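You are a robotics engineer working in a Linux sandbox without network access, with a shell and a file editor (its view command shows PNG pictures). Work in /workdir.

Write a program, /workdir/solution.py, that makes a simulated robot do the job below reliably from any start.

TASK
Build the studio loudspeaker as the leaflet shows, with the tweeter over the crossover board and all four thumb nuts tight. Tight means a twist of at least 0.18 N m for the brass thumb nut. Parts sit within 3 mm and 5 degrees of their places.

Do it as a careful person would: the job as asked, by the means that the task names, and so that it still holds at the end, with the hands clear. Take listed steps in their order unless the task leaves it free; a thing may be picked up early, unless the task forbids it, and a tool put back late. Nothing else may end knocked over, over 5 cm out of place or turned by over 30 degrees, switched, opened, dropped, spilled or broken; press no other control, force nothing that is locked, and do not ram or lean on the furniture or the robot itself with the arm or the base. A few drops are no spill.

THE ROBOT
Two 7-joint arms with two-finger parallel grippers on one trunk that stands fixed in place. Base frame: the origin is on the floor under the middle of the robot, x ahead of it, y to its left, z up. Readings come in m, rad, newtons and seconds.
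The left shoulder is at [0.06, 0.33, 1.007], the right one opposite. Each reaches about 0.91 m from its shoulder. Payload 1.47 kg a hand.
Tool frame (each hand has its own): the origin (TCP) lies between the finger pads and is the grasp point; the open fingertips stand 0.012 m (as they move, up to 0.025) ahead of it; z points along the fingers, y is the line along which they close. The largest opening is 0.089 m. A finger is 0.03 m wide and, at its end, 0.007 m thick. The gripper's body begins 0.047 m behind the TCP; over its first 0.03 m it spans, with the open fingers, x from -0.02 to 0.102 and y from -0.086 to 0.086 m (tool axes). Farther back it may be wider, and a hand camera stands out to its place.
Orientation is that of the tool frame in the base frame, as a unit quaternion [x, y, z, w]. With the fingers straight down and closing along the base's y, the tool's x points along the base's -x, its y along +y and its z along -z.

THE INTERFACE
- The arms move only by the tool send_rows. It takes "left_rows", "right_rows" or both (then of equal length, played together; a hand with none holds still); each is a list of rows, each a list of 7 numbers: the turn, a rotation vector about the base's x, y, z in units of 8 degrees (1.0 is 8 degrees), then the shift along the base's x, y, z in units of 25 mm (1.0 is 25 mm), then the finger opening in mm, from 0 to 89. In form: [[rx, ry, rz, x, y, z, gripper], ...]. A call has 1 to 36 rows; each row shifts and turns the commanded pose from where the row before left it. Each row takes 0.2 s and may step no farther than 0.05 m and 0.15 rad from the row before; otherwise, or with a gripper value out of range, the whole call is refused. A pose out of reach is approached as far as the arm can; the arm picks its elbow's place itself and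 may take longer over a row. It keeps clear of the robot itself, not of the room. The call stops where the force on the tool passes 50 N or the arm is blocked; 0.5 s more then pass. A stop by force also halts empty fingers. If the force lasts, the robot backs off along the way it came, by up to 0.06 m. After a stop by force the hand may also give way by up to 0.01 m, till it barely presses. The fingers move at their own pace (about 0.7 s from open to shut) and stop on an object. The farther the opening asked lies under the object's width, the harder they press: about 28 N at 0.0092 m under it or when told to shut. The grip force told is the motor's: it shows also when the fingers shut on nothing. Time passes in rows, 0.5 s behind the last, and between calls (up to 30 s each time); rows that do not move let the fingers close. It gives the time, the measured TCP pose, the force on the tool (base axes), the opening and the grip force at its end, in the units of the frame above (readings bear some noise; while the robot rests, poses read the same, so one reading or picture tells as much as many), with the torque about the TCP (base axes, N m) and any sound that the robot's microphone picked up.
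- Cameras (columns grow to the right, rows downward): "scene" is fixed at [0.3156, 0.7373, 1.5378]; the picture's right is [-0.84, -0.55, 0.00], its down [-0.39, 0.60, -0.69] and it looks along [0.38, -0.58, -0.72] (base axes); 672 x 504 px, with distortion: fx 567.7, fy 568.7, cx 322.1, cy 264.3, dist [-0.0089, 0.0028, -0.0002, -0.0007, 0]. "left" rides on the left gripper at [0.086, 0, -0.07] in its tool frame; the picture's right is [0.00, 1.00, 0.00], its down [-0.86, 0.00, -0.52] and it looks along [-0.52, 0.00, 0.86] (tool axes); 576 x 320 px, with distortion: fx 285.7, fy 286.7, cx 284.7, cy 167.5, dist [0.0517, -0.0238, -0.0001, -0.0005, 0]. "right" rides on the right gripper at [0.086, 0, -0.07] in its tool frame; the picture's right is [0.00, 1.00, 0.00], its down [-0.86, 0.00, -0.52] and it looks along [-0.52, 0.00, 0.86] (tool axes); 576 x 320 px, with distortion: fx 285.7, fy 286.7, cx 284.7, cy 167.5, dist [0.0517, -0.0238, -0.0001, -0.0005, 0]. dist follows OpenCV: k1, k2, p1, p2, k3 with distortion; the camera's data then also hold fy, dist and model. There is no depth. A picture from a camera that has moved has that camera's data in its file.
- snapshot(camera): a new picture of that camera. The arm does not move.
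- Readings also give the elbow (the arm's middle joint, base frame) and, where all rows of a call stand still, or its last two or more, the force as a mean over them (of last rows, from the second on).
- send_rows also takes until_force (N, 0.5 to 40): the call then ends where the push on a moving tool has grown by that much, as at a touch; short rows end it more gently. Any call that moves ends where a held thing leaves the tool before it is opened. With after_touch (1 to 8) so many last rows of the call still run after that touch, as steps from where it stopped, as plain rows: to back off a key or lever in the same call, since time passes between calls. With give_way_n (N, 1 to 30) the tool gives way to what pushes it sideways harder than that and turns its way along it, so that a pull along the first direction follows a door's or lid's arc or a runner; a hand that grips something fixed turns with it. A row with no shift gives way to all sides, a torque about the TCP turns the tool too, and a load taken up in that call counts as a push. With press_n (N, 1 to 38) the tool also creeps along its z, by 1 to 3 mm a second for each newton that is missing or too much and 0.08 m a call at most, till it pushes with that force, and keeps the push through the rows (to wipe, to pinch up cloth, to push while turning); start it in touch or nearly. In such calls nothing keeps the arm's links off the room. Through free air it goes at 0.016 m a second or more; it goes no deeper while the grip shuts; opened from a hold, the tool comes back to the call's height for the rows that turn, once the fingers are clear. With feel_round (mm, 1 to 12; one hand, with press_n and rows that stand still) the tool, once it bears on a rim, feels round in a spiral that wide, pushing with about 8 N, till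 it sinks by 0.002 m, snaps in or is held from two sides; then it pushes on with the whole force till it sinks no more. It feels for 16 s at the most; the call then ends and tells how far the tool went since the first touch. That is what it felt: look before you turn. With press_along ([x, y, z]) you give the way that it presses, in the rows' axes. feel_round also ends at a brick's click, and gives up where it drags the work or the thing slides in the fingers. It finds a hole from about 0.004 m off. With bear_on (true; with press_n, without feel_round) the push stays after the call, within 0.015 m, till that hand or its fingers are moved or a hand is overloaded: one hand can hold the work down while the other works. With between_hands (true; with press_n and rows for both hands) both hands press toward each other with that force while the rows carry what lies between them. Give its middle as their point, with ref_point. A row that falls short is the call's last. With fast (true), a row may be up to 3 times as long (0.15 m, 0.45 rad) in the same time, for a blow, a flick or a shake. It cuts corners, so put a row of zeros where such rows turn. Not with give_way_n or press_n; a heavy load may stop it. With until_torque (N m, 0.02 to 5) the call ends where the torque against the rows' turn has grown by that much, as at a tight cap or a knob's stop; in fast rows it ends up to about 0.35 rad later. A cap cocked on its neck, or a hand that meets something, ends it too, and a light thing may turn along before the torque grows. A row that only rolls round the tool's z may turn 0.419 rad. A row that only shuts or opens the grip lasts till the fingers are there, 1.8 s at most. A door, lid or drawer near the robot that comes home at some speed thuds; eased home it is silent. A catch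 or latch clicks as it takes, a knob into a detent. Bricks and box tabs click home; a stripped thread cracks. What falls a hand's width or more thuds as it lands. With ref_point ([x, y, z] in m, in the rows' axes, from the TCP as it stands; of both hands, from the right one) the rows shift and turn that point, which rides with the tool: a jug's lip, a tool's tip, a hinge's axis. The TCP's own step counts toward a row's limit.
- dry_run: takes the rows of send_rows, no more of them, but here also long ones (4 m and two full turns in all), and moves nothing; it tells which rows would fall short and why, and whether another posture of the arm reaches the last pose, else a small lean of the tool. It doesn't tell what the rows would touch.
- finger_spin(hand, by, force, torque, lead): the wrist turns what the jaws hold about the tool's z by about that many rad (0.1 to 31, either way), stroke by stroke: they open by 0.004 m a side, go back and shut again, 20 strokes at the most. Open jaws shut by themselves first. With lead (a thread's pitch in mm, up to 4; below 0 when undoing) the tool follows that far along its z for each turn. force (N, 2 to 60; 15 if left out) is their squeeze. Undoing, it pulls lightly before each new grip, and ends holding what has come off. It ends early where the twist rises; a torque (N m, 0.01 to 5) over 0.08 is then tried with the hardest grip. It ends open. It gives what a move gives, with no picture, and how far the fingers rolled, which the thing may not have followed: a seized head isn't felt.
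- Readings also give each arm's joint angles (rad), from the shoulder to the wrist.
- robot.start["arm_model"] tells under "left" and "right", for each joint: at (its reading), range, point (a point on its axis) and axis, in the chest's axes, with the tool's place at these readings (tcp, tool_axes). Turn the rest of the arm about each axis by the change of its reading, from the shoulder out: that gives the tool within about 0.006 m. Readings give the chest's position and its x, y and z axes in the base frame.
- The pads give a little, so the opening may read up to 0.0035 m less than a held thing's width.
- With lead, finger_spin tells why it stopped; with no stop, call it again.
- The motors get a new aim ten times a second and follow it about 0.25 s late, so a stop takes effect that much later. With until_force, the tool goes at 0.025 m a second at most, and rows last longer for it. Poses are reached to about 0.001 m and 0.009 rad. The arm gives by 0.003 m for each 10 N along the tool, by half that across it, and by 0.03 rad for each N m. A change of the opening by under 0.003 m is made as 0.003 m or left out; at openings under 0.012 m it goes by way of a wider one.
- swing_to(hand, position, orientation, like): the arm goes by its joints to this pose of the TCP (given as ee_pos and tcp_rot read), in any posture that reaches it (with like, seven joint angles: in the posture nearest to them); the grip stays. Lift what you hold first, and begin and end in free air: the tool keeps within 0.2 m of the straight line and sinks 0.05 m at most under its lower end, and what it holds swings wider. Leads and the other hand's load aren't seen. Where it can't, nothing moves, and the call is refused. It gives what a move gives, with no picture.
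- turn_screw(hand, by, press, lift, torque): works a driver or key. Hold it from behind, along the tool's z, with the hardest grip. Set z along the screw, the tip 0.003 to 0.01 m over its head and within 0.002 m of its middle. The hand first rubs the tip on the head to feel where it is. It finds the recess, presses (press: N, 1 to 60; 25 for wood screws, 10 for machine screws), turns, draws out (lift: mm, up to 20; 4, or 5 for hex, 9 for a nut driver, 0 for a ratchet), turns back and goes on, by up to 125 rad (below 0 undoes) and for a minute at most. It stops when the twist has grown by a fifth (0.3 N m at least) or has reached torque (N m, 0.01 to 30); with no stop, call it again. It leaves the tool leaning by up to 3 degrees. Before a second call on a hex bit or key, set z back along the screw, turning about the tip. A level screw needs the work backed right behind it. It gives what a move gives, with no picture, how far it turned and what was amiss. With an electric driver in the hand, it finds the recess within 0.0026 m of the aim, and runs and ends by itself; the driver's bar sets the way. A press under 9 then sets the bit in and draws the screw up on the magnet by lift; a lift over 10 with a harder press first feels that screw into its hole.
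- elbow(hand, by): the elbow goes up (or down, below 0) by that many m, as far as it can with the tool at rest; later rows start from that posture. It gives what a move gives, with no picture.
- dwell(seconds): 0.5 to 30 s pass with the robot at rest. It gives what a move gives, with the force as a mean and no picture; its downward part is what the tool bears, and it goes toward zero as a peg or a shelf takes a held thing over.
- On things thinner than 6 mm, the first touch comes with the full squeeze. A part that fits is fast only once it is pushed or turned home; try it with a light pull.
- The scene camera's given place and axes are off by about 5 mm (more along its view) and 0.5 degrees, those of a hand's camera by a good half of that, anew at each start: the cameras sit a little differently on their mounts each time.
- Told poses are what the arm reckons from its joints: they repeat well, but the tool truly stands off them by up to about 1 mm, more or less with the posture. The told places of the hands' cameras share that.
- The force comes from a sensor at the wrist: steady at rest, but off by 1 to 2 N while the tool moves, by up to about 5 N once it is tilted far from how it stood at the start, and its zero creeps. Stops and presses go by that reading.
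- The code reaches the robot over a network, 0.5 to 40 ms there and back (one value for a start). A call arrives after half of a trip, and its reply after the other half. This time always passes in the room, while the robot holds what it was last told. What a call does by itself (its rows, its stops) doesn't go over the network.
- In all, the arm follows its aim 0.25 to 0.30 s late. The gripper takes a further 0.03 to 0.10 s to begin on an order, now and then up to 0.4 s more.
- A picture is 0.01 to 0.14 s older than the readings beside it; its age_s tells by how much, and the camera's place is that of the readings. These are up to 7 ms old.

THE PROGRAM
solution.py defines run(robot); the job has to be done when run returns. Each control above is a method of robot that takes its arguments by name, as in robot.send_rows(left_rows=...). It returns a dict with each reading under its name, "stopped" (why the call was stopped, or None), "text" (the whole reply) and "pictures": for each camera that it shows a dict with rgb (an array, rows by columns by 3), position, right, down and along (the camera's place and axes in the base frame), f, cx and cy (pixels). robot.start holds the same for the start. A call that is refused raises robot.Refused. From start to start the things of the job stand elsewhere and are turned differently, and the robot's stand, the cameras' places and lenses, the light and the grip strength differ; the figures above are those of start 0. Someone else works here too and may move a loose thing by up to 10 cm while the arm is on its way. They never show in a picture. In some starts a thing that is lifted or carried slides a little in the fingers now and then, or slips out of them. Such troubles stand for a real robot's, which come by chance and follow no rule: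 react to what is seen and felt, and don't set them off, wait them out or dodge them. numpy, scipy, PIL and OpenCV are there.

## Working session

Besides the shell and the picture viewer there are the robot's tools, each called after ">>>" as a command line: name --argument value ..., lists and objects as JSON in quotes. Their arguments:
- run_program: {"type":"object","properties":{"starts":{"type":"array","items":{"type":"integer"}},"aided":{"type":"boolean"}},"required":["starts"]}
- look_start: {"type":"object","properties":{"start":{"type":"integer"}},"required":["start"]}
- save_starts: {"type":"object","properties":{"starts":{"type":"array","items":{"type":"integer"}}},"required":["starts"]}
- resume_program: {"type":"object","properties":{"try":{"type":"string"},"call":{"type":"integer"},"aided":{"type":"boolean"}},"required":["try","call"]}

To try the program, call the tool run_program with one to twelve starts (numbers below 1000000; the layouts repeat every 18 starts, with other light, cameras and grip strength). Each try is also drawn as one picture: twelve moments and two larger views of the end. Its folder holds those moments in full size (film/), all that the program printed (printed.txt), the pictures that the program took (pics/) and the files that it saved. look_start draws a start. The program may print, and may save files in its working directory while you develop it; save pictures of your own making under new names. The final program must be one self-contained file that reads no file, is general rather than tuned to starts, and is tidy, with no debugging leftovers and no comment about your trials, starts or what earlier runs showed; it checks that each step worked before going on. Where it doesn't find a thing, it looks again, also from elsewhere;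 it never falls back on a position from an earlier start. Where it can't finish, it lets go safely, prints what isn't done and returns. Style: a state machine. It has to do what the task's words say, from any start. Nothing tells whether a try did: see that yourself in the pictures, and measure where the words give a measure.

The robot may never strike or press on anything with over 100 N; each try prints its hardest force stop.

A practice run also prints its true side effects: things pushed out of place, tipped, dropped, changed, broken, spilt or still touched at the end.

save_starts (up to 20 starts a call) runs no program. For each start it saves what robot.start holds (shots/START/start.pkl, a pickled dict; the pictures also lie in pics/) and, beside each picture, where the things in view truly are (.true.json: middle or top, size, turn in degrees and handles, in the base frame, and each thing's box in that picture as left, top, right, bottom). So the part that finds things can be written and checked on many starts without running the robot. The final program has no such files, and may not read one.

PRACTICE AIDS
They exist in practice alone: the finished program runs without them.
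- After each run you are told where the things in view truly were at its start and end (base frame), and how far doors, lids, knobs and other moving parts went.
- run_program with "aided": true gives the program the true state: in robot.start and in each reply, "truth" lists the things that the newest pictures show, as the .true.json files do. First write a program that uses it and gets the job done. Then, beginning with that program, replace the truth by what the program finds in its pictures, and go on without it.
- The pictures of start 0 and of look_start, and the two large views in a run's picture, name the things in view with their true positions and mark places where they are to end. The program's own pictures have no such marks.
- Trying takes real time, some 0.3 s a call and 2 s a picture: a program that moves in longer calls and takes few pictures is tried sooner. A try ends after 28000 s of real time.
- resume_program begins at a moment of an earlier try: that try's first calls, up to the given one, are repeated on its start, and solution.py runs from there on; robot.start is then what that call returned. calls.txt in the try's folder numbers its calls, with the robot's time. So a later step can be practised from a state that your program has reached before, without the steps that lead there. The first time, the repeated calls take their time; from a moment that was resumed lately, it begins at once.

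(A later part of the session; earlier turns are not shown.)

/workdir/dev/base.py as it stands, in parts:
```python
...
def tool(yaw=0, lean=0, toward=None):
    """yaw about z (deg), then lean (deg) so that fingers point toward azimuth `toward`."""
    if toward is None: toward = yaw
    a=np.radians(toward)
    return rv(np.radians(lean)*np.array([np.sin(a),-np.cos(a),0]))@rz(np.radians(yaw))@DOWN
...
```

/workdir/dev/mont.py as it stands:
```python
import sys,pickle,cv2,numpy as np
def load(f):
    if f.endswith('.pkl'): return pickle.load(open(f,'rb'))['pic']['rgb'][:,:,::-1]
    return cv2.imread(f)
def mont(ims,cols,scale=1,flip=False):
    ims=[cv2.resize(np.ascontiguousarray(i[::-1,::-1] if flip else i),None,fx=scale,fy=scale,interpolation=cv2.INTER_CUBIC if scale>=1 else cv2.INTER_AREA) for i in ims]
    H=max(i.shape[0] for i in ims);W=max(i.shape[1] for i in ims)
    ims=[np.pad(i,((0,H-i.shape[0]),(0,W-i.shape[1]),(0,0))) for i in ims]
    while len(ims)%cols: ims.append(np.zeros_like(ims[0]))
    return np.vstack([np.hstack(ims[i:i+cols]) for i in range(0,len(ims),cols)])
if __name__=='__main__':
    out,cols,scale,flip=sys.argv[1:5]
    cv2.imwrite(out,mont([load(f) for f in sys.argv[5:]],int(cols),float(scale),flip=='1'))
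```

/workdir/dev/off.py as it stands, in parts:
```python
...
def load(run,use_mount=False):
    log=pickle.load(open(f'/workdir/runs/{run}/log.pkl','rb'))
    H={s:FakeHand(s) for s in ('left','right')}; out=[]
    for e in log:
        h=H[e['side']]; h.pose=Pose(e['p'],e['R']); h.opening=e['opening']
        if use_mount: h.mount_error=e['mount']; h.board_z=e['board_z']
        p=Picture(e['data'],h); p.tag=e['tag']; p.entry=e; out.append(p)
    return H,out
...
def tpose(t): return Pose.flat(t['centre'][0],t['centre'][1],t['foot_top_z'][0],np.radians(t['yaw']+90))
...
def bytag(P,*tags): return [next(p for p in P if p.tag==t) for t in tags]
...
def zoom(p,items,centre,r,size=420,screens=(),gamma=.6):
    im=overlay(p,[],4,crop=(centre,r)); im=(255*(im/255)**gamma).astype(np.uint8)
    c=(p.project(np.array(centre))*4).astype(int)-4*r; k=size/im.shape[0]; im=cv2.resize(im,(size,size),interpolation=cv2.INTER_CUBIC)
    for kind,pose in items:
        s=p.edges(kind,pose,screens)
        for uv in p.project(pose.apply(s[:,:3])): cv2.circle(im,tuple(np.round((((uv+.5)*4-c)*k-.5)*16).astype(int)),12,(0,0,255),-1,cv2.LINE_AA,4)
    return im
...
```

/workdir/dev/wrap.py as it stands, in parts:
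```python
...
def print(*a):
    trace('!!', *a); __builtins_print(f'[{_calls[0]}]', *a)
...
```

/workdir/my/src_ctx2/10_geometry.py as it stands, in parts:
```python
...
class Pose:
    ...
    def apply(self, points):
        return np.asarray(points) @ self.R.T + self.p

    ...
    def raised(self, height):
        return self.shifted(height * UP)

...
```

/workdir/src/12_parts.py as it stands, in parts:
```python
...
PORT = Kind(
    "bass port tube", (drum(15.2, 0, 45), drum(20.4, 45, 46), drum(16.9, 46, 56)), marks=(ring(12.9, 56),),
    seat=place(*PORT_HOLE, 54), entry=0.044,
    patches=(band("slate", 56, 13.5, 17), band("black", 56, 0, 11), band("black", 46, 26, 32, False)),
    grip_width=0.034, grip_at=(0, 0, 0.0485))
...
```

```bash
cd /workdir; cat runs/015_start0/trace.txt | grep -v "sighting\|stopped in row" | cut -c1-200
```

```text
[0] == SURVEY
[23] calibrated 0.9601 [0.7346 0.394  0.7671] [ 2.01  0.33 -1.83  1.17  0.01 -1.78]
[32] calibrated 0.9704 [ 0.7339 -0.1551  0.7686] [-0.21  3.17  3.73 -1.34  2.52  3.69]
[32] board [0.6556 0.121  0.7518] -0.001233
[32] == SEARCH
[32] == CHOOSE
[32] RELAY damping block (0.534,-0.013,t0) right h93/0>h0/0 room 11.5 to (0.590,-0.269,t0)
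[32] == TAKE
[34]   look again 0.85 146 [-0.56 -2.   -1.28] 0.1
[37]   look again 0.78 313 [ 0.433  -0.2827  0.433 ] 0
[41]   grip 0.056 27.8 [ 0.  -0.1  0.4] [ 0.16 -0.32 -0.71]
[42]   gripped 0.73 92 [-0.3   0.04  0.01]
[44]   lifted 0.056 [ 0.  -0.2 -0.6] [0.02, 0.0, -0.01]
[44] == SET_DOWN
[46]   load 0.54 92 [-0.03  0.19 -0.01] [-0. -0. -0.]
[46]   load 0.75 91 [-0.5333  0.3065 -0.0758] [-0.02  0.13 -0.1 ]
[46]   SLID
[48]   set down 0.0045 [ 0.3 -0.1  0.3]
[53]   look again 0.84 146 [ 0.2   0.42 -0.85] -0.23
[53] == CHOOSE
[53] SLIDE cabinet (0.716,0.119,t0) left h-90/0>h-90/0 room 11.2 to (0.617,0.073,t0)
[53] == TAKE
[56]   look again 0.85 638 [-0.06  0.18 -1.  ] -0.16
[59]   look again 0.74 1005 [ 0.12  0.32 -0.23] 0.02
[62]   grip 0.012 28 [ 1.8 -0.3  0.2] [0.571  0.2469 0.1771]
[62] == SLIDE
[63]   slid None [5.6 0.8 0.5]
[68]   look again 0.73 550 [-0.22 -0.55 -0.34] -0.14
[68] == CHOOSE
[68] FIT damping block (0.590,-0.269,t0) right h-0/8>h-0/8 room 5.8 to (0.618,0.118,t0)
[68] == TAKE
[71]   look again 0.84 146 [ 0.08  0.13 -0.35] 0.05
[74]   look again 0.8 313 [-0.5606  0.0572  0.1093] -0.04
[77]   grip 0.056 27.5 [-0.5  0.   0.7] [-0.4036  0.0482 -0.6464]
[78]   gripped 0.67 88 [0.07 0.37 0.01]
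[80]   lifted 0.056 [ 0.   0.3 -0.5] [-0.06, 0.0, -0.02]
[80] == FIT
[82]   load 0.62 88 [-0.01  0.02 -0.01] [ 0.  0. -0.]
[82]   load 0.74 87 [ 0.5278  0.0492 -0.2069] [ 0.    0.03 -0.09]
[82]   work 0.88 492 [-0.62  0.99  1.95] 0.11
[82]   align [  -0.55    0.71 -116.16] [-0.   -0.    0.19]
[85]   load 0.83 59 [ 0.    0.03 -0.01] [ 0.  0. -0.]
[85]   load 0.92 49 [2.33 0.05 0.09] [-0.   -0.18 -0.06]
[85]   work 0.61 108 [ 0.18 -1.25  1.82] -0.01
[85]   align [ 0.24 -1.52  2.05] [-0.   -0.    0.18]
[88]   load 0.78 58 [ 0.   0.1 -0. ] [-0. -0. -0.]
[88]   load 0.88 57 [ 0.3732  0.1672 -0.0018] [-0.   -0.21 -0.07]
[88]   work 0.7 112 [ 0.23 -1.07  0.78] -0.02
[88]   align [ 0.28 -0.69  1.03] [-0.   -0.    0.16]
[95]   load 0.81 63 [-0.    0.01 -0.01] [ 0. -0. -0.]
[95]   load 0.94 50 [2.7  0.03 0.18] [ 0.   -0.15 -0.11]
[95]   SLID
[95]   work 0.71 112 [-0.14  0.02  0.38] -0.02
[95]   align [-2.48  0.17 -0.22] [ 0.01 -0.15  0.03]
[101]   load 0.66 89 [-0.02 -0.13 -0.01] [ 0. -0. -0.]
[101]   load 0.79 90 [ 1.12 -0.19  0.03] [ 0.01 -0.05  0.04]
[101]   SLID
[101]   work 0.68 113 [-0.3116 -0.1054  0.2277] 0.03
[101]   align [-1.34 -0.23 -0.02] [-0.  -0.2  0.1]
[106]   short by 3.423 [0.7 0.2 0.7] [0.7423 0.1346]
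[107]   felt; short by -3.577 [-0.7  0.3  1.5] [1.44 0.03]
[112] == CHECK
[115]   work 0.8 1309 [ 0.01  2.56 -3.26] -0.14
[115]   check 0.74 227 [-2.41 -1.03 -3.39] [0.7605 1.0759 0.0672]
[115] == CHOOSE
[115] FIT crossover board (0.584,0.352,t0) left h-71/0>h-60/0 room 5.8 to (0.617,0.023,t0)
[115] == TAKE
[118]   look again 0.91 215 [ 0.15 -0.06 -0.2 ] -0.06
[121]   look again 0.88 429 [-0.5112  0.3428 -0.8456] -0.14
[125]   grip 0.0331 27.8 [0.4 0.6 0.7] [ 0.3422  0.932  -0.702 ]
[126]   gripped 0.87 160 [-0.26  0.21 -0.  ]
[128]   lifted 0.0331 [ 0.2  0.1 -1.8] [-0.01, 0.02, -0.01]
[128] == FIT
[130]   load 0.86 160 [-0.08  0.01 -0.04] [-0. -0.  0.]
[130]   load 0.98 160 [-0.5371  0.0188  0.0744] [0.05 0.75 0.23]
[130]   SLID
[130]   work 0.77 517 [ 0.65 -0.21 -1.61] -0.02
[130]   align [   1.72   -1.38 -113.16] [0.6536 0.2471 0.3359]
[139]   load 0.96 105 [-0.02  0.21  0.01] [-0. -0. -0.]
[139]   load 0.97 105 [-0.18  0.27  0.18] [-0.02  0.01  0.01]
[139]   work 0.62 286 [-0.11  0.36 -0.57] 0.02
[139]   align [-0.18  1.07 -0.93] [-0.23  0.1  -0.15]
[142]   load 0.99 106 [-0.   -0.13 -0.02] [ 0.  0. -0.]
[142]   load 1 105 [-0.03 -0.17 -0.04] [ 0.06  0.08 -0.07]
[142]   work 0.69 285 [ 0.3963  0.2523 -0.0052] 0.05
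[142]   align [ 0.5565  0.1576 -0.2495] [-0.23  0.1  -0.1 ]
[148]   load 0.99 105 [-0.02  0.01 -0.03] [ 0. -0. -0.]
[148]   load 1 105 [ 0.04  0.05 -0.18] [ 0.02  0.02 -0.04]
[148]   work 0.7 287 [-0.04 -0.14  0.01] 0.03
[148]   align [-0.14 -0.   -0.07] [-0.23  0.1  -0.07]
[149]   short by 0.767 [-0.1  0.1  0.3] [ 0.14 -0.1 ]
[154] == CHECK
[157]   work 0.74 1273 [-0.4438 -0.6689  0.4863] 0.02
[157]   check 0.84 335 [ 1.17  0.16 -0.4 ] [-0.4807 -0.4677 -0.1611]
[157] == CHOOSE
[157] FIT baffle board (0.735,0.394,t0) left h14/0>h14/0 room 5.1 to (0.618,0.074,t0)
[157] == TAKE
[159]   work 0.86 651 [ 0.04 -0.32  0.6 ] -0.04
[161]   look again 0.99 447 [-0.12 -0.12 -0.15] -0.02
[164]   look again 1 717 [-0.03 -0.    0.11] -0.02
[167]   grip 0.038 26.5 [0.5 0.7 0.4] [0.   0.33 0.53]
[168]   gripped 0.98 172 [-0.29 -0.85  0.06]
[170]   lifted 0.0376 [ 0.4 -0.1 -1.5] [-0.02, 0.03, 0.0]
[170] == FIT
[172]   load 0.3 172 [-0.02 -0.03 -0.03] [-0. -0. -0.]
[172]   load 0.99 173 [-1.21 -0.19 -0.71] [ 0.03 -0.14 -1.06]
[172]   SLID
[172]   align [  0.97   0.07 -16.  ] [-0.01 -0.02 -0.86]
[175]   load 0.27 171 [ 0.14 -0.08  0.14] [ 0. -0. -0.]
[175]   load 1 172 [ 0.4488 -0.241   0.3926] [-0.    0.08  0.02]
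[175]   SLID
[175]   align [-0.18 -0.35  0.68] [ 0.08  0.06 -0.14]
[176]   short by 0.02031 [ 0.2  0.  -1.7] [0.28 0.45]
[181] == CHECK
[184]   check 0.96 770 [ 0.3014 -0.0313  0.1439] [-0.09  0.01  0.19]
[184] == CHOOSE
[184] FIT woofer (0.565,0.459,t0) left h15/0>h-15/0 room 4.2 to (0.618,0.112,t0)
[184] == TAKE
[186]   look again 0.97 74 [-0.07  0.1  -0.13] 0
[189]   look again 0.95 132 [-0.08 -0.1  -0.17] 0
[192]   grip 0.0212 28 [-0.2  1.9  0. ] [-0.23  0.98 -0.3 ]
[193]   gripped 0.63 57 [-0.7587  0.373  -0.015 ]
[195]   lifted 0.0212 [ 0.4 -0.4 -4.6] [0.01, 0.05, 0.0]
[195] == FIT
[197]   load 0.38 56 [0.02 0.04 0.01] [-0. -0.  0.]
[197]   load 0.89 55 [0.26 0.38 1.01] [ 0.06  1.15 -0.  ]
[197]   SLID
[197]   work 0.98 265 [ 0.4203 -0.233   0.06  ] 0.16
[197]   align [  0.88  -0.29 -37.58] [ 0.4864  1.0279 -0.031 ]
[200]   load 0.95 55 [-0.01 -0.01 -0.02] [ 0. -0. -0.]
[200]   load 0.98 55 [-0.03  0.01 -0.28] [ 0.08 -0.02 -0.  ]
[200]   work 0.98 252 [0.06 0.25 0.22] 0.01
[200]   align [0.15 0.45 0.12] [-0.09  0.18 -0.02]
[202]   short by -0.9179 [ 0.4 -0.1 -2.1] [ 0.15 -0.35]
[207] == CHECK
[210]   work 0.97 612 [-0.15 -0.1   0.05] 0.05
[210]   check 0.96 137 [ 1.0047 -1.0196 -0.4857] [-0.4033 -0.5926  0.    ]
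[210] == CHOOSE
[210] FIT tweeter (0.521,-0.198,t0) right h15/0>h30/0 room 7.0 to (0.641,0.018,t0)
[210] == TAKE
[213]   look again 1 78 [-0.3439 -0.5501  0.0249] 0
[216]   look again 0.97 155 [0.17 0.06 0.75] 0
[219]   grip 0.046 28.1 [ 0.6 -1.4  0.9] [-0.27 -0.26  1.4 ]
[220]   gripped 0.91 57 [-0.1   0.03  0.  ]
[222]   lifted 0.046 [-0.1 -0.2 -1.5] [0.04, -0.01, -0.01]
[222] == FIT
[224]   load 0.95 57 [ 0.01  0.   -0.  ] [-0. -0. -0.]
[224]   load 0.98 58 [ 0.419  -0.0413 -0.1924] [-0.03 -0.77 -0.  ]
[224]   work 0.96 135 [-0.56  0.7   1.34] -0.02
[224]   align [ -1.18   0.54 -37.88] [-0.04 -0.28  0.04]
[227]   load 0.84 58 [0.   0.06 0.  ] [-0.  0.  0.]
[227]   load 0.79 56 [-0.8078  0.2617  0.0245] [-0.06  2.25  0.01]
[227]   work 0.95 156 [ 0.588  -0.1303  0.1553] -0.09
[227]   align [ 0.29 -0.07 -0.52] [-0.13  0.05 -0.04]
[228]   short by -0.3752 [ 0.1 -0.4  0.2] [0.21 0.17]
[233] == CHECK
[236]   work 0.96 452 [-0.27  0.05 -0.1 ] 0.04
[236]   check 1 153 [ 0.653   0.0287 -0.0189] [-0.7346  0.3287  0.    ]
[236] == CHOOSE
[236] FIT bass port tube (0.501,0.099,t0) left h-15/0>h-30/0 room 5.1 to (0.585,0.019,t2)
[236] == TAKE
[239]   look again 0.87 110 [ 0.3937 -0.715   0.2074] 0
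[242]   look again 0.78 201 [ 0.02  0.02 -0.18] 0
[245]   grip 0.0328 27.4 [ 0.1 -0.1  0.3] [0.4568 0.4489 0.116 ]
[246]   gripped 0.8 46 [ 0.19 -0.75 -0.  ]
[248]   lifted 0.0328 [ 0.1 -0.4 -0.1] [0.06, 0.0, -0.01]
[248] == FIT
[250]   load 0.54 95 [ 0.01 -0.1   0.01] [ 0. -0.  0.]
[250]   load 0.67 95 [-0.485  -0.2959  0.8435] [ 0.09  0.04 -0.  ]
[250]   SLID
[250]   work 0.98 224 [ 0.51 -0.64 -1.4 ] 0
[250]   align [  0.25  -1.02 -38.24] [-0.21 -0.05 -0.06]
[257]   load 0.56 95 [ 0.02 -0.01  0.01] [ 0.  0. -0.]
[257]   load 0.7 94 [ 2.01 -0.02 -2.26] [ 0.13 -0.93  0.  ]
[257]   SLID
[257]   work 0.94 177 [ 0.08 -0.65  0.73] 0.01
[257]   align [-1.22  0.93 -1.89] [-0.5035 -0.6243 -0.0492]
[260]   load 0.66 94 [-0.02 -0.08 -0.01] [ 0. -0.  0.]
[260]   load 0.69 95 [-0.11 -0.19 -0.17] [ 0.13 -0.06  0.  ]
[260]   work 0 0 [0. 0. 0.] 0
[260]   align [-0.25 -0.05 -0.4 ] [-0.3265  0.04    0.061 ]
[261]   short by 45.6 [ 0.1 -0.3  0.6] [ 0.6519 -0.0511]
[262]   felt; short by 3.404 [ 0.4 -0.2  0.5] [ 0.15 -2.25]
[265]   load 0.61 93 [-0.01 -0.07 -0.01] [ 0. -0.  0.]
[265]   load 0.66 92 [-2.39  0.05  2.18] [ 0.15 -1.46  0.01]
[265]   work 0 0 [0. 0. 0.] 0
[265]   align [  0.32   0.58 -38.61] [-0.11 -0.02  0.17]
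[273]   load 0.53 93 [-0.    0.11 -0.  ] [-0.  0. -0.]
[273]   load 0.65 95 [ 0.6724  0.4644 -0.9299] [-0.26  2.24 -0.01]
[273]   SLID
[273]   work 0 0 [0. 0. 0.] 0
[273]   align [ 0.12  0.41 -1.05] [1.24 1.79 0.06]
[278]   load 0.55 95 [-0.   -0.04 -0.  ] [ 0. -0. -0.]
[278]   load 0.63 97 [ 3.16  0.69 -3.35] [-0.23  1.01 -0.  ]
[278]   work 0 0 [0. 0. 0.] 0
[278]   align [-0.18 -0.29 -0.25] [0.08 0.09 0.31]
[279]   short by 45.95 [ 0.5 -0.2  1.3] [-0.02  0.29]
[280]   felt; short by 3.147 [ 0.1 -0.2  0.7] [ 0.68 -2.41]
[283]   load 0.29 95 [-0.01 -0.1  -0.01] [ 0.  0. -0.]
[283]   load 0.59 93 [-0.23 -0.36 -0.94] [ 0.35 -1.44  0.  ]
[283]   SLID
[283]   work 0 0 [0. 0. 0.] 0
[283]   align [ -0.87  -0.41 -39.03] [-1.06 -1.43 -0.16]
[286]   load 0.68 94 [ 0.01 -0.01  0.01] [ 0.  0. -0.]
[286]   load 0.65 95 [-0.81  0.11  1.83] [ 0.02  2.34 -0.  ]
[286]   work 0 0 [0. 0. 0.] 0
[286]   align [-0.28 -0.01 -0.02] [ 0.04  0.06 -0.16]
[287]   short by 46.02 [ 0.3 -0.3  0.9] [ 0.08 -0.59]
[288]   felt; short by 4.124 [ 0.3 -0.3  0.5] [-0.52 -1.49]
[289] !! fit: the bass port tube does not go into its place
[289] == RECOVER
[289] == SET_DOWN
[291]   load 0.48 93 [ 0.01 -0.06  0.01] [ 0. -0.  0.]
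[291]   load 0.66 91 [ 0.1  -0.17 -0.26] [ 0.21 -1.72  0.  ]
[291]   SLID
[293]   set down 0.0061 [ 0.3 -0.3  0.5]
[298]   look again 0.83 115 [-1.3  -0.08  0.21] 0
[298] == CHOOSE
[298] FIT bass port tube (0.500,0.098,t0) left h-15/0>h30/0 room 4.7 to (0.586,0.018,t9)
[298] == TAKE
[300]   look again 0.9 110 [-0.1  -0.13  0.06] 0
[303]   look again 0.8 202 [ 0.09 -0.01 -0.12] 0
[306]   grip 0.0328 27.7 [0.1 0.  0.7] [0.28 0.01 0.27]
[307]   gripped 0.84 49 [-0.26 -0.75 -0.  ]
[309]   lifted 0.0328 [ 0.1 -0.1 -0.2] [0.01, 0.0, -0.01]
[309] == FIT
[311]   load 0.46 95 [-0.01 -0.01 -0.01] [ 0. -0.  0.]
[311]   load 0.69 93 [ 0.37 -0.09 -2.61] [-0.05 -0.98  0.  ]
[311]   SLID
[311]   work 0 0 [0. 0. 0.] 0
[311]   align [ -0.39  -0.33 -40.49] [ 0.24 -0.9   0.38]
[314]   load 0.61 93 [-0.01 -0.03 -0.01] [ 0. -0.  0.]
[314]   load 0.71 92 [-1.47 -0.07  2.25] [ 0.06  2.73 -0.  ]
[314]   work 0 0 [0. 0. 0.] 0
[314]   align [-0.16 -0.16  0.  ] [ 0.06 -0.23  0.02]
[315]   short by 4.296 [ 0.1 -0.3  0.9] [ 0.16 -0.24]
[316]     ~ send_rows None | 
[316]   felt; short by 3.496 [ 1.7 -1.5  7. ] [2.06 1.86]
[319]   load 0.35 93 [-0.   -0.05 -0.  ] [ 0. -0.  0.]
[319]   load 0.61 90 [-0.08 -0.26 -0.45] [ 0.32 -1.5   0.01]
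[319]   SLID
[319]   work 0 0 [0. 0. 0.] 0
[319]   align [  1.12  -1.77 -33.25] [ 0.1  -1.81 -0.35]
[328]   load 0.62 90 [0.01 0.01 0.01] [0. 0. 0.]
[328]   load 0.67 90 [0.12 0.11 0.07] [0.11 0.03 0.  ]
[328]   work 0 0 [0. 0. 0.] 0
[328]   align [ 0.   -0.26 -0.14] [ 0.01 -0.17 -0.23]
[329]   short by 46.34 [ 0.1 -0.4  0.7] [-0.304  -0.2383]
[330]   felt; short by 3.037 [-0.6 -0.3  1.3] [2.6  0.76]
[333]   load 0.43 90 [-0.01 -0.1  -0.  ] [ 0. -0.  0.]
[333]   load 0.68 90 [-1.2  -0.2   1.24] [0.23 0.04 0.01]
[333]   SLID
[333]   work 0 0 [0. 0. 0.] 0
[333]   align [  0.46  -0.1  -36.56] [ 0.01 -0.2   0.03]
[337]   load 0.58 90 [0.02 0.04 0.01] [0. 0. 0.]
[337]   load 0.7 90 [ 1.73  0.13 -1.81] [ 0.01 -0.69 -0.01]
[337]   SLID
[337]   work 0 0 [0. 0. 0.] 0
[337]   align [-1.68 -0.81 -1.65] [ 0.3486 -0.7993  0.0304]
[340]   load 0.6 90 [-0.01  0.02 -0.01] [-0. -0. -0.]
[340]   load 0.7 92 [ 0.905   0.0865 -0.6183] [-0.04  3.57  0.03]
[340]   work 0 0 [0. 0. 0.] 0
[340]   align [-0.27  0.01 -0.05] [-0.05 -0.19  0.03]
[341]   short by 45.75 [ 0.4 -0.5  0. ] [ 0.4718 -0.3136]
[342]   felt; short by 3.253 [ 0.  -0.2  0.9] [2.87 0.59]
[343] !! fit: the bass port tube does not go into its place
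[343] == RECOVER
[343] == SET_DOWN
[345]   load 0.57 90 [0.01 0.02 0.01] [0. 0. 0.]
[345]   load 0.68 91 [-0.95  0.33  2.08] [0.21 0.15 0.01]
[347]   set down 0.0052 [ 0.2 -0.3  0.3]
[352]   look again 0.87 115 [-0.19 -0.22  0.18] 0
[352] == CHOOSE
[352] FIT bass port tube (0.500,0.097,t0) left h-15/0>h-150/0 room 4.7 to (0.586,0.018,t9)
[352] == TAKE
[354]   look again 0.87 110 [-0.    0.02  0.11] 0
[357]   look again 0.77 202 [ 0.01 -0.12 -0.45] 0
[360]   grip 0.0328 27.4 [ 0.2 -0.2  0.2] [0.4214 0.0794 0.4375]
[361]   gripped 0.81 48 [ 0.15 -0.94 -0.  ]
[363]   lifted 0.0328 [-0.1 -0.9 -0.2] [0.12, -0.03, -0.01]
[363] == FIT
[365]   load 0.26 93 [ 0.01 -0.04  0.01] [ 0. -0. -0.]
[365]   load 0.75 93 [ 0.5125 -1.0288  0.3317] [ 0.5817 -0.313  -0.0017]
[365]   SLID
[365]   work 0 0 [0. 0. 0.] 0
[365]   align [ -0.47   0.88 -37.62] [ 0.5365  0.4309 -0.1011]
[369]   load 0.56 93 [ 0.02 -0.1   0.02] [0. 0. 0.]
[369]   load 0.7 96 [ 2.88 -0.37 -2.43] [0.2  2.96 0.04]
[369]   SLID
[369]   work 0 0 [0. 0. 0.] 0
[369]   align [ 1.43  1.43 -2.27] [ 1.78 -2.25 -0.09]
[378]   load 0.63 94 [-0.01 -0.08 -0.01] [ 0. -0. -0.]
[378]   load 0.65 100 [-2.23 -0.35  4.13] [0.06 5.75 0.09]
[378]   work 0 0 [0. 0. 0.] 0
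[378]   align [-0.02 -0.21  0.32] [-0.09 -0.15  0.05]
[379]   short by 45.48 [ 0.1 -0.5  0.8] [ 0.3209 -0.0949]
[380]   felt; short by 3.084 [ 0.1 -0.2  1. ] [-3.08 -0.49]
[383]   load 0.37 94 [-0.01  0.1  -0.01] [-0. -0.  0.]
[383]   load 0.61 93 [-0.08  0.24 -2.2 ] [-0.2  -1.48 -0.01]
[383]   SLID
[383]   work 0 0 [0. 0. 0.] 0
[383]   align [  0.62   0.58 -40.83] [-1.0013  1.0345 -0.1946]
[386]   load 0.52 93 [-0.    0.06 -0.  ] [-0. -0.  0.]
[386]   load 0.67 96 [-0.44  0.06  1.42] [-0.15  3.94  0.05]
[386]   SLID
[386]   work 0 0 [0. 0. 0.] 0
[386]   align [-1.17 -0.77  1.49] [ 1.76 -3.63 -0.07]
[389]   load 0.54 95 [-0.   -0.04 -0.  ] [ 0. -0. -0.]
[389]   load 0.62 94 [ 0.16 -0.12 -0.06] [-0.09 -1.22 -0.  ]
[389]   work 0 0 [0. 0. 0.] 0
[389]   align [ 0.03 -0.17  0.39] [ 0.16  0.1  -0.08]
[390]   short by 45.81 [ 0.3 -0.5  0.7] [0.07 0.17]
[391]     ~ send_rows None | 
[391]   felt; short by 44.51 [ 2.2 -0.8  7.6] [-2.93 -1.63]
[394]   load 0.45 95 [-0.01 -0.08 -0.01] [ 0. -0. -0.]
[394]   load 0.6 94 [-0.14 -0.28 -1.32] [ 0.02 -1.42 -0.02]
[394]   SLID
[394]   work 0 0 [0. 0. 0.] 0
[394]   align [  1.8   -0.63 -34.46] [-1.19  0.2   0.38]
[400]   load 0.57 94 [-0.01  0.01 -0.01] [-0. -0.  0.]
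< truncated lines 322-473 >
... 90 [-0.01  0.01 -0.01] [ 0. -0.  0.]
[565]   load 0.72 90 [ 0.18  0.13 -0.65] [ 0.07 -0.5   0.  ]
[565]   SLID
[565]   work 0 0 [0. 0. 0.] 0
[565]   align [ -0.01  -0.09 -39.11] [ 0.2  -0.61 -0.16]
[570]   load 0.63 90 [ 0.01 -0.02  0.01] [ 0. -0.  0.]
[570]   load 0.65 92 [-1.24  0.04  2.01] [0.06 1.78 0.01]
[570]   work 0 0 [0. 0. 0.] 0
[570]   align [ 0.19 -0.31  0.67] [-0.03 -0.19 -0.16]
[571]   short by 46.13 [ 0.2 -0.4  0.6] [0.01 0.01]
[572]   felt; short by 5.625 [ 1.4 -0.1  1.1] [-2.19 -0.69]
[573] !! fit: the bass port tube does not go into its place
[573] == RECOVER
[573] == SET_DOWN
[575]   load 0.28 90 [ 0.01 -0.08  0.01] [0. 0. 0.]
[575]   load 0.61 93 [ 0.572   0.3127 -0.6518] [-0.13  4.21  0.02]
[575]   SLID
[577]   set down 0.006 [ 0.3 -0.3  0.8]
[582]   look again 0.89 114 [-1.19  0.06  0.25] 0
[582] == CHOOSE
[582] FIT bass port tube (0.495,0.093,t0) left h-30/0>h30/0 room 4.7 to (0.586,0.018,t9)
[582] == TAKE
[584]   look again 0.97 109 [-0.11 -0.36  0.12] 0
[587]   look again 0.85 231 [ 0.    0.05 -0.46] 0
[590]   grip 0.0328 27.4 [ 0.4 -0.4  0.1] [0.5837 0.244  0.5646]
[591]   gripped 0.54 83 [ 0.18 -0.81 -0.  ]
[593]   lifted 0.0328 [-0.1 -0.4  0. ] [0.03, -0.02, -0.01]
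[593] == FIT
[595]   load 0.32 93 [-0.01 -0.08 -0.01] [ 0. -0.  0.]
[595]   load 0.64 92 [ 0.48 -0.18 -2.26] [ 0.3675 -1.0615  0.0013]
[595]   SLID
[595]   work 0 0 [0. 0. 0.] 0
[595]   align [ -1.5   -0.16 -40.35] [ 0.4213 -0.7943  0.1791]
[604]   load 0.73 92 [0.01 0.01 0.01] [ 0. -0.  0.]
[604]   load 0.67 94 [-0.99  0.13  2.  ] [0.08 2.04 0.01]
[604]   work 0 0 [0. 0. 0.] 0
[604]   align [ 0.19 -0.16  0.59] [ 0.02 -0.19  0.18]
[605]   short by 45.91 [ 0.4 -0.4  0.6] [-0.4901  0.0627]
[606]     ~ send_rows None | ]]
[606]   felt; short by 45.01 [-1.1  1.5  9.7] [4.51 3.56]
[608] !! fit: the left arm did not get where it was sent (it fell short)
[608] == RECOVER
[608] == SET_DOWN
[610]   load 0.49 92 [0.   0.11 0.  ] [-0. -0. -0.]
[610]   load 0.62 91 [ 1.15  0.38 -0.67] [-0.15 -1.03 -0.01]
[610]   SLID
[612]   set down 0.0056 [ 0.2 -0.4  0.6]
[617]   look again 0.89 114 [-0.5827  0.2303  0.1892] 0
[617] == CHOOSE
[617] FIT bass port tube (0.494,0.093,t0) left h-30/0>h30/0 room 4.7 to (0.586,0.018,t9)
[617] == TAKE
[619]   look again 0.95 109 [-0.6338 -0.1663  0.1024] 0
[622]   look again 0.76 231 [ 0.18  0.08 -0.76] 0
[625]   grip 0.0328 28.2 [ 0.3 -0.3  0.7] [-0.28  0.1   0.08]
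[626]   gripped 0.41 87 [-0.15 -0.78 -0.06]
[628]   lifted 0.0328 [ 0.2 -0.5  0.1] [0.08, 0.02, -0.01]
[628] == FIT
[630]   load 0.37 94 [-0.01 -0.01 -0.01] [ 0. -0. -0.]
[630]   load 0.65 91 [ 1.38  0.18 -2.99] [ 0.29 -1.42 -0.  ]
[630]   SLID
[630]   work 0 0 [0. 0. 0.] 0
[630]   align [ -1.51  -0.47 -40.89] [ 0.42 -1.21 -0.3 ]
[634]   load 0.62 91 [-0.01  0.09 -0.01] [-0. -0. -0.]
[634]   load 0.71 93 [-1.1   0.45  1.52] [0.03 2.51 0.02]
[634]   work 0 0 [0. 0. 0.] 0
[634]   align [-0.25 -0.19  0.06] [ 0.26 -0.18  0.18]
[636]   short by 3.645 [ 0.4 -0.3  0.5] [ 0.3514 -0.414 ]
[637]     ~ send_rows None | ]]
[637]   felt; short by 3.245 [ 7.8 -4.5  5.8] [-1.05  2.79]
[639] !! fit: the left arm did not get where it was sent (it fell short)
[639] == RECOVER
[639] == SET_DOWN
[641]   load 0.33 92 [-0.01  0.05 -0.  ] [-0. -0. -0.]
[641]   load 0.58 92 [ 0.28  0.65 -0.57] [-0.22 -0.44 -0.01]
[641]   SLID
[643]   set down 0.0039 [ 0.2 -0.5  0.6]
[648]   look again 0.87 114 [-0.7364 -0.467   0.1455] 0.01
[648] == CHOOSE
[648] FIT bass port tube (0.493,0.093,t0) left h-30/0>h30/0 room 4.9 to (0.586,0.018,t9)
[648] == TAKE
[650]   look again 0.94 110 [ 0.13 -0.18 -0.03] 0.02
[653]   look again 0.81 232 [ 0.11  0.18 -0.63] 0.07
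[657]   grip 0.0328 27.6 [ 0.4 -0.7  0.7] [ 0.5126 -0.1304  0.2231]
[658]   gripped 0.44 84 [-0.26 -0.68 -1.68]
[660]   lifted 0.0328 [ 0.  -0.3  0.1] [0.03, 0.0, -0.01]
[660] == FIT
[662]   load 0.35 92 [-0.   -0.04 -0.  ] [ 0. -0. -0.]
[662]   load 0.69 90 [-0.8   0.11 -2.43] [ 0.14 -1.86 -0.  ]
[662]   SLID
[662]   work 0 0 [0. 0. 0.] 0
[662]   align [  0.     0.56 -34.17] [ 0.61 -1.8   0.03]
[670]   load 0.22 74 [-0.    0.01 -0.  ] [ 0. -0.  0.]
[670]   load 0.66 68 [-5.18  0.22 -1.39] [-0.12  2.26  0.01]
[670]   SLID
[670]   work 0 0 [0. 0. 0.] 0
[670]   align [ 5.36  3.44 19.69] [-1.19  2.27  0.03]
[675]   load 0.23 87 [0. 0. 0.] [0. 0. 0.]
[675]   load 0.34 83 [-3.31 -0.09  5.47] [ 0.04 15.8   0.04]
[675]   work 0 0 [0. 0. 0.] 0
[675]   align [-0.14 -0.06 -0.11] [-0.21 -0.08 -0.07]
[676]   short by 17.41 [ 0.2 -0.5  0.9] [-0.3638 -0.2388]
[677]     ~ send_rows None | 
[677]   felt; short by 16.81 [-0.5 -2.5  9.3] [0.34 2.96]
[679] !! fit: the left arm did not get where it was sent (it fell short)
[679] == RECOVER
[679] == SET_DOWN
[681]   load 0.23 111 [-0. -0.  0.] [ 0. -0. -0.]
[681]   load 0.35 116 [-2.09 -0.23  6.71] [-0.02  2.03  0.  ]
[683]   set down 0.0005 [ 0.1 -0.8  0.2]
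[688]   look again 0.89 114 [ 6.03 -4.2  -1.78] 0.22
[688] == CHOOSE
[688] FIT bass port tube (0.500,0.089,t0) left h-29/0>h-30/0 room 9.3 to (0.586,0.018,t9)
[688] == TAKE
[690]   look again 0.77 117 [-0.53  0.26 -5.57] 0.53
[693]   look again 0.32 211 [ -0.53   1.4  -19.98] 1.5
[693] == CHOOSE
[693] FIT bass port tube (0.500,0.088,t0) left h-15/0>h-150/0 room 4.7 to (0.586,0.018,t9)
[693] == TAKE
[696]   look again 0.89 111 [-0.12  0.55  0.21] 0
[699]   look again 0.78 204 [ 0.14  0.06 -0.37] 0
[702]   grip 0.0341 27.6 [ 0.4 -0.8  0.6] [ 0.5898 -0.1516  0.4133]
[703]   gripped 0.75 52 [-0.15 -1.36 -0.  ]
[705]   lifted 0.0341 [ 0.6 -0.5  0.2] [0.05, 0.07, -0.03]
[705] == FIT
[707]   load 0.27 97 [ 0.   -0.03 -0.  ] [ 0. -0.  0.]
[707]   load 0.57 92 [ 2.11 -1.32 -1.83] [ 0.6747 -1.062   0.0019]
[707]   SLID
[707]   work 0 0 [0. 0. 0.] 0
[707]   align [  0.85   2.56 -40.42] [-0.12  1.05 -0.32]
[710]   load 0.59 94 [ 0.01 -0.09  0.01] [0. 0. 0.]
[710]   load 0.64 99 [-1.28 -0.51  4.28] [0.26 7.84 0.08]
[710]   work 0 0 [0. 0. 0.] 0
[710]   align [-0.08  0.34  0.09] [-0.07 -0.01 -0.1 ]
[711]   short by 45.61 [ 0.1 -0.5  0.9] [0.08 0.16]
[712]     ~ send_rows None | ]]
[712]   felt; short by 44.11 [0.6 2.7 8.9] [-1.62 -2.54]
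[715]   load 0.35 94 [-0.   -0.12 -0.01] [ 0. -0.  0.]
[715]   load 0.63 92 [ 1.64 -0.15 -1.97] [ 0.2  -5.16 -0.05]
[715]   SLID
[715]   work 0 0 [0. 0. 0.] 0
[715]   align [  3.45   2.34 -35.46] [-2.24  3.8   0.74]
[719]   load 0.4 92 [-0.01  0.   -0.01] [ 0. -0.  0.]
[719]   load 0.64 75 [-3.58 -0.05  5.81] [-0.16  7.    0.08]
[719]   SLID
[719]   work 0 0 [0. 0. 0.] 0
[719]   align [-5.05 -2.7   8.42] [ 3.38 -6.01  0.21]
[724]   load 0.49 95 [ 0.01 -0.05  0.01] [ 0.  0. -0.]
[724]   load 0.63 91 [ 2.49 -0.1  -4.55] [ 0.2  -6.83 -0.07]
[724]   SLID
[724]   work 0 0 [0. 0. 0.] 0
[724]   align [ 3.74  2.65 -4.4 ] [-3.45  6.27  0.06]
[728]   load 0.54 91 [ 0.   -0.01  0.  ] [-0. -0. -0.]
[728]   load 0.57 91 [ 1.35  0.13 -1.78] [ 0.02 -0.65 -0.01]
[728]   work 0 0 [0. 0. 0.] 0
[728]   align [-0.16  0.25  0.1 ] [-0.09 -0.06  0.11]
[729]   short by 44.9 [ 0.3 -0.4  1.2] [0.3605 0.3483]
[730]   felt; short by 3.696 [-0.5 -1.   1.4] [-2.54  1.95]
[733]   load 0.38 91 [ 0.01 -0.01 -0.  ] [0. 0. 0.]
[733]   load 0.61 92 [ 0.95  0.08 -2.49] [-0.12  1.76  0.01]
[733]   SLID
[733]   work 0 0 [0. 0. 0.] 0
[733]   align [  0.25  -0.25 -40.7 ] [ 0.68 -1.65 -0.15]
[736]   load 0.58 92 [0.03 0.   0.02] [0. 0. 0.]
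[736]   load 0.61 93 [ 0.27 -0.05  0.14] [0.01 0.16 0.  ]
[736]   work 0 0 [0. 0. 0.] 0
[736]   align [-0.12  0.16  0.72] [ 0.21  0.12 -0.01]
[737]   short by 46.58 [-0.1 -0.5  1. ] [ 0.02 -0.56]
[738]   felt; short by 5.885 [-0.6 -0.4  1.8] [-2.48  0.34]
[739] !! fit: the bass port tube does not go into its place
[739] == RECOVER
[739] == SET_DOWN
[741]   load 0.34 90 [-0.    0.08 -0.  ] [-0.  0. -0.]
[741]   load 0.65 94 [-2.88  1.    1.99] [-0.31  3.16  0.01]
[741]   SLID
[743]   set down 0.0044 [ 0.2 -0.4  0.9]
[748]   look again 0.86 114 [ 0.01 -0.28  0.17] 0
[748] == CHOOSE
[748] FIT bass port tube (0.500,0.087,t0) left h-15/0>h30/0 room 4.7 to (0.586,0.018,t9)
[748] == TAKE
[750]   look again 0.88 110 [ 0.2  -0.42  0.21] 0
[753]   look again 0.78 203 [ 0.02  0.1  -0.39] -0
[756]   grip 0.0341 27.6 [ 0.3 -0.5  0.8] [ 0.01 -0.49  0.13]
[757]   gripped 0.71 52 [-0.1  -1.66 -0.  ]
[759]   lifted 0.0341 [ 0.1 -0.5  0.4] [0.04, 0.0, -0.02]
[759] == FIT
[761]   load 0.29 98 [-0.   -0.04 -0.  ] [ 0. -0. -0.]
[761]   load 0.61 93 [ 0.21 -0.72 -2.39] [ 0.5589 -1.0092 -0.0027]
[761]   SLID
[761]   work 0 0 [0. 0. 0.] 0
[761]   align [ -0.63  -0.77 -40.42] [ 0.05 -1.16  0.16]
[764]   load 0.52 93 [0.02 0.02 0.01] [-0.  0.  0.]
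[764]   load 0.62 95 [ 1.0016  0.2725 -0.5831] [0.02 0.05 0.  ]
[764]   work 0 0 [0. 0. 0.] 0
[764]   align [-0.03 -0.27 -0.32] [-0.17  0.08  0.16]
[765]   short by 46.22 [ 0.4 -0.3  0.9] [ 0.4327 -0.1338]
[766]     ~ send_rows None | 
[766]   felt; short by 43.52 [-1.8 -0.2  8.4] [-1.27 -1.63]
[769]   load 0.24 93 [ 0.    0.03 -0.  ] [-0.  0. -0.]
[769]   load 0.74 95 [ 0.4   0.1  -1.69] [0.21 3.59 0.04]
[769]   SLID
[769]   work 0 0 [0. 0. 0.] 0
[769]   align [  0.3   -1.95 -34.67] [-1.99  2.54 -0.19]
[776]   load 0.5 94 [ 0.03 -0.09  0.03] [ 0.  0. -0.]
[776]   load 0.68 96 [-0.37 -0.23  1.79] [0.1  3.13 0.04]
[776]   SLID
[776]   work 0 0 [0. 0. 0.] 0
[776]   align [1.19 0.58 1.64] [-1.59  2.43 -0.07]
[780]   load 0.53 96 [-0.01 -0.   -0.01] [ 0.  0. -0.]
[780]   load 0.6 97 [ 1.43  0.01 -1.53] [0.07 1.9  0.02]
[780]   work 0 0 [0. 0. 0.] 0
[780]   align [ 0.09 -0.12  0.54] [ 0.01  0.01 -0.08]
[781]   short by 43.66 [ 0.4 -0.6  0.7] [0.3098 0.2183]
[782]   felt; short by 3.355 [-0.4 -1.4  1.5] [-1.19  4.52]
[785]   load 0.28 95 [-0.01  0.06 -0.01] [-0.  0.  0.]
[785]   load 0.53 92 [ 0.57  0.41 -2.26] [-0.5  -4.61 -0.02]
[785]   work 0 0 [0. 0. 0.] 0
[785]   align [ -0.81  -0.12 -38.26] [ 0.16 -0.07  0.25]
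[790]   load 0.47 94 [-0.01  0.04 -0.01] [-0.  0.  0.]
[790]   load 0.68 92 [ 0.74  0.31 -2.37] [-0.31 -4.65 -0.04]
[790]   SLID
[790]   work 0 0 [0. 0. 0.] 0
[790]   align [-1.78 -0.93 -2.13] [ 2.74 -3.96 -0.22]
[793]   load 0.64 92 [0.02 0.04 0.02] [-0.  0.  0.]
[793]   load 0.62 95 [-1.37 -0.08  2.39] [-0.18  1.8   0.02]
[793]   work 0 0 [0. 0. 0.] 0
[793]   align [ 0.08 -0.1  -0.02] [ 0.11  0.09 -0.3 ]
[794]   short by 46.02 [ 0.3 -0.6  0.9] [0.12 0.  ]
[795]   felt; short by 4.518 [-0.6 -1.   1.1] [0.62 3.3 ]
[796] !! fit: the bass port tube does not go into its place
[796] == RECOVER
[796] == SET_DOWN
[798]   load 0.42 93 [0.   0.09 0.  ] [-0. -0.  0.]
[798]   load 0.82 91 [0.8681 0.2188 0.809 ] [-0.13 -3.39 -0.03]
[798]   SLID
[800]   set down 0.0059 [ 0.6 -0.3  0.7]
[805]   look again 0.85 113 [ 0.54 -1.15  0.21] -0
[805] == CHOOSE
[805] FIT bass port tube (0.500,0.084,t0) left h-15/0>h30/0 room 4.7 to (0.586,0.018,t9)
[805] == TAKE
[807]   look again 0.88 109 [0.02 0.07 0.25] -0
[810]   look again 0.79 204 [ 0.03 -0.11 -0.45] -0
[813]   grip 0.0335 28.2 [ 0.2 -0.4  0.5] [0.4246 0.1538 0.5213]
[814]   gripped 0.84 49 [-0.3047 -0.9802 -0.0035]
[816]   lifted 0.0335 [ 0.3 -0.5  0.2] [0.06, 0.02, -0.01]
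[816] == FIT
[818]   load 0.26 96 [-0.02 -0.09 -0.02] [ 0. -0.  0.]
[818]   load 0.61 93 [ 0.65 -0.48 -2.06] [ 0.3775 -0.819  -0.0011]
[818]   SLID
[818]   work 0 0 [0. 0. 0.] 0
[818]   align [ -0.89  -0.59 -40.51] [ 0.14 -0.72  0.02]
[825]   load 0.42 90 [-0.01 -0.09 -0.01] [ 0. -0.  0.]
[825]   load 0.67 93 [-0.26 -0.36  0.82] [0.24 2.37 0.03]
[825]   SLID
[825]   work 0 0 [0. 0. 0.] 0
[825]   align [0.6155 0.1771 0.7975] [-1.47  1.63  0.16]
[828]   load 0.57 93 [0.01 0.   0.01] [ 0. -0. -0.]
[828]   load 0.65 92 [ 0.4012  0.0684 -0.8755] [ 0.06 -2.37 -0.03]
[828]   work 0 0 [0. 0. 0.] 0
[828]   align [-0.1   0.27 -0.29] [ 0.28 -0.04  0.03]
[829]   short by 45.09 [ 0.1 -0.6  1. ] [0.2  0.03]
[830]     ~ send_rows None | 
[830]   felt; short by 43.89 [2.9 3.9 7.4] [-3.8  -4.67]
[833]   load 0.46 91 [-0.01 -0.05 -0.01] [ 0. -0. -0.]
[833]   load 0.61 93 [ 0.91 -0.08 -3.57] [0.3055 0.82   0.0047]
[833]   SLID
[833]   work 0 0 [0. 0. 0.] 0
[833]   align [  1.96   1.26 -37.28] [-0.1  -0.1   0.98]
[841]   load 0.63 92 [ 0.02 -0.11  0.02] [ 0.  0. -0.]
[841]   load 0.68 93 [-0.42  0.03  1.77] [0.15 3.28 0.06]
[841]   work 0 0 [0. 0. 0.] 0
[841]   align [ 0.3   0.36 -0.26] [ 0.3025  0.1132 -0.1909]
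[842]   short by 4.861 [ 0.4 -0.4  0.6] [ 0.1  -0.46]
[843]     ~ send_rows None | ]]
[843]   felt; short by 4.161 [-3.   2.3  8. ] [1.4  1.54]
[846]   load 0.49 92 [-0.    0.06  0.  ] [-0. -0.  0.]
[846]   load 0.71 91 [0.02 0.27 0.03] [-0.13 -1.47 -0.02]
[846]   SLID
[846]   work 0 0 [0. 0. 0.] 0
[846]   align [ -1.37  -1.24 -33.15] [ 1.15 -1.09  0.03]
[852]   load 0.66 91 [-0.01 -0.02 -0.  ] [ 0. -0. -0.]
[852]   load 0.72 93 [ 0.13 -0.16  0.67] [0.01 3.44 0.06]
[852]   work 0 0 [0. 0. 0.] 0
[852]   align [-0.15 -0.15  0.15] [-0.17 -0.14  0.17]
[853]   short by 46.65 [ 0.4 -0.5  0.4] [-0.15 -0.25]
[854]     ~ send_rows None | ]]
[854]   felt; short by 45.95 [-0.1 -3.3  6.5] [-5.25 -4.45]
[855] !! fit: the bass port tube does not go into its place
[855] == RECOVER
[855] == SET_DOWN
[857]   load 0.27 91 [0.   0.08 0.01] [-0. -0.  0.]
[857]   load 0.7 91 [-1.36  0.2   2.92] [-0.19 -0.29 -0.  ]
[857]   SLID
[859]   set down 0.0066 [ 0.4 -0.3  0.5]
[864]   look again 0.86 117 [0.34 1.42 0.22] -0
[864] == CHOOSE
[864] FIT bass port tube (0.501,0.084,t0) left h-15/0>h30/0 room 4.7 to (0.586,0.018,t9)
[864] == TAKE
[866]   look again 0.86 111 [0.1  0.1  0.23] -0
[869]   look again 0.8 200 [ 0.11 -0.03 -0.23] -0
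[872]   grip 0.0328 27.9 [ 0.1 -0.5  0.3] [0.18 0.14 0.5 ]
[873]   gripped 0.79 48 [-0.33 -1.21 -0.  ]
[875]   lifted 0.0328 [ 0.1 -0.6 -0.3] [0.07, 0.01, -0.02]
[875] == FIT
[877]   load 0.25 93 [-0.01  0.01 -0.01] [-0. -0. -0.]
[877]   load 0.63 91 [ 0.29 -0.97 -2.13] [ 0.5938 -1.0312 -0.0004]
[877]   SLID
[877]   work 0 0 [0. 0. 0.] 0
[877]   align [ -0.44  -0.82 -40.4 ] [-0.11 -1.02  0.5 ]
[886]   load 0.61 92 [ 0.03 -0.02  0.02] [0. 0. 0.]
[886]   load 0.66 92 [-0.04  0.05  1.3 ] [-0.05  2.38  0.03]
[886]   work 0 0 [0. 0. 0.] 0
[886]   align [-0.06  0.35 -0.28] [ 0.13 -0.12  0.14]
[887]   short by 45.78 [ 0.4 -0.3  0.8] [ 0.3583 -0.2534]
[888]     ~ send_rows None | 
[888]   felt; short by 43.58 [-1.8 -0.3  7.8] [ 0.9583 -0.3534]
[890] !! fit: the left arm did not get where it was sent (it fell short)
[890] == RECOVER
[890] == SET_DOWN
[892]   load 0.32 92 [-0.02  0.14 -0.01] [-0. -0. -0.]
[892]   load 0.7 90 [ 0.8585  0.5329 -0.62  ] [-0.25 -1.12 -0.02]
[892]   SLID
[894]   set down 0.0052 [ 0.5 -0.5  0.4]
[899]   look again 0.86 114 [ 0.7424 -0.7474  0.2484] -0
[899] == CHOOSE
[899] == FINISH
[899] !! not done: the bass port tube is not in its place
[899] !! not done: the face plate is not in its place
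[899] !! not done: the thumb nut is not in its place
[899] !! not done: the thumb nut is not in its place
[899] !! not done: the thumb nut is not in its place
[899] !! not done: the thumb nut is not in its place
[899] !! not done: the thumb nuts are not all tight
```

```bash
cd /workdir; cat > my/t12.py <<'E'
exec(open('/workdir/dev/off.py').read())
H,P=load('015_start0',True)
ims=[]
for p in bytag(P,242,246,250,257,260,263):
    tr=[t for t in p.entry['truth'] if 'port' in t['name']][0]
    f=[f for f in p.entry['fits'] if 'port' in f[0]]
    pose=Pose(f[0][1],f[0][2]) if f else tpose(tr)
    print(p.tag,tr['centre'],tr['foot_top_z'],tr['tilt'],pose.apply((0,0,.0285)),p.tool.p)
    ims.append(zoom(p,[(PORT,pose)],pose.raised(.035).p,75,size=520,gamma=.5))
cv2.imwrite('my/a.png',mont(ims,3))
E
python3 my/t12.py
```

```text
242 [0.501, 0.1, 0.78] [0.752, 0.809] 0 [0.5014 0.0988 0.7804] [0.5011 0.0983 0.8447]
246 [0.501, 0.1, 0.781] [0.752, 0.809] 1 [0.5016 0.098  0.7804] [0.5019 0.0992 0.8249]
250 [0.586, 0.02, 0.922] [0.893, 0.951] 1 [0.5854 0.0192 0.921 ] [0.5863 0.0196 0.9664]
257 [0.586, 0.019, 0.884] [0.855, 0.912] 0 [0.5868 0.0173 0.885 ] [0.5862 0.0187 0.9281]
260 [0.585, 0.02, 0.882] [0.853, 0.911] 1 [0.5864 0.0181 0.8835] [0.5852 0.0196 0.9266]
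263 [0.585, 0.018, 0.837] [0.808, 0.866] 1 [0.585  0.018  0.8365] [0.5851 0.0173 0.8806]
```

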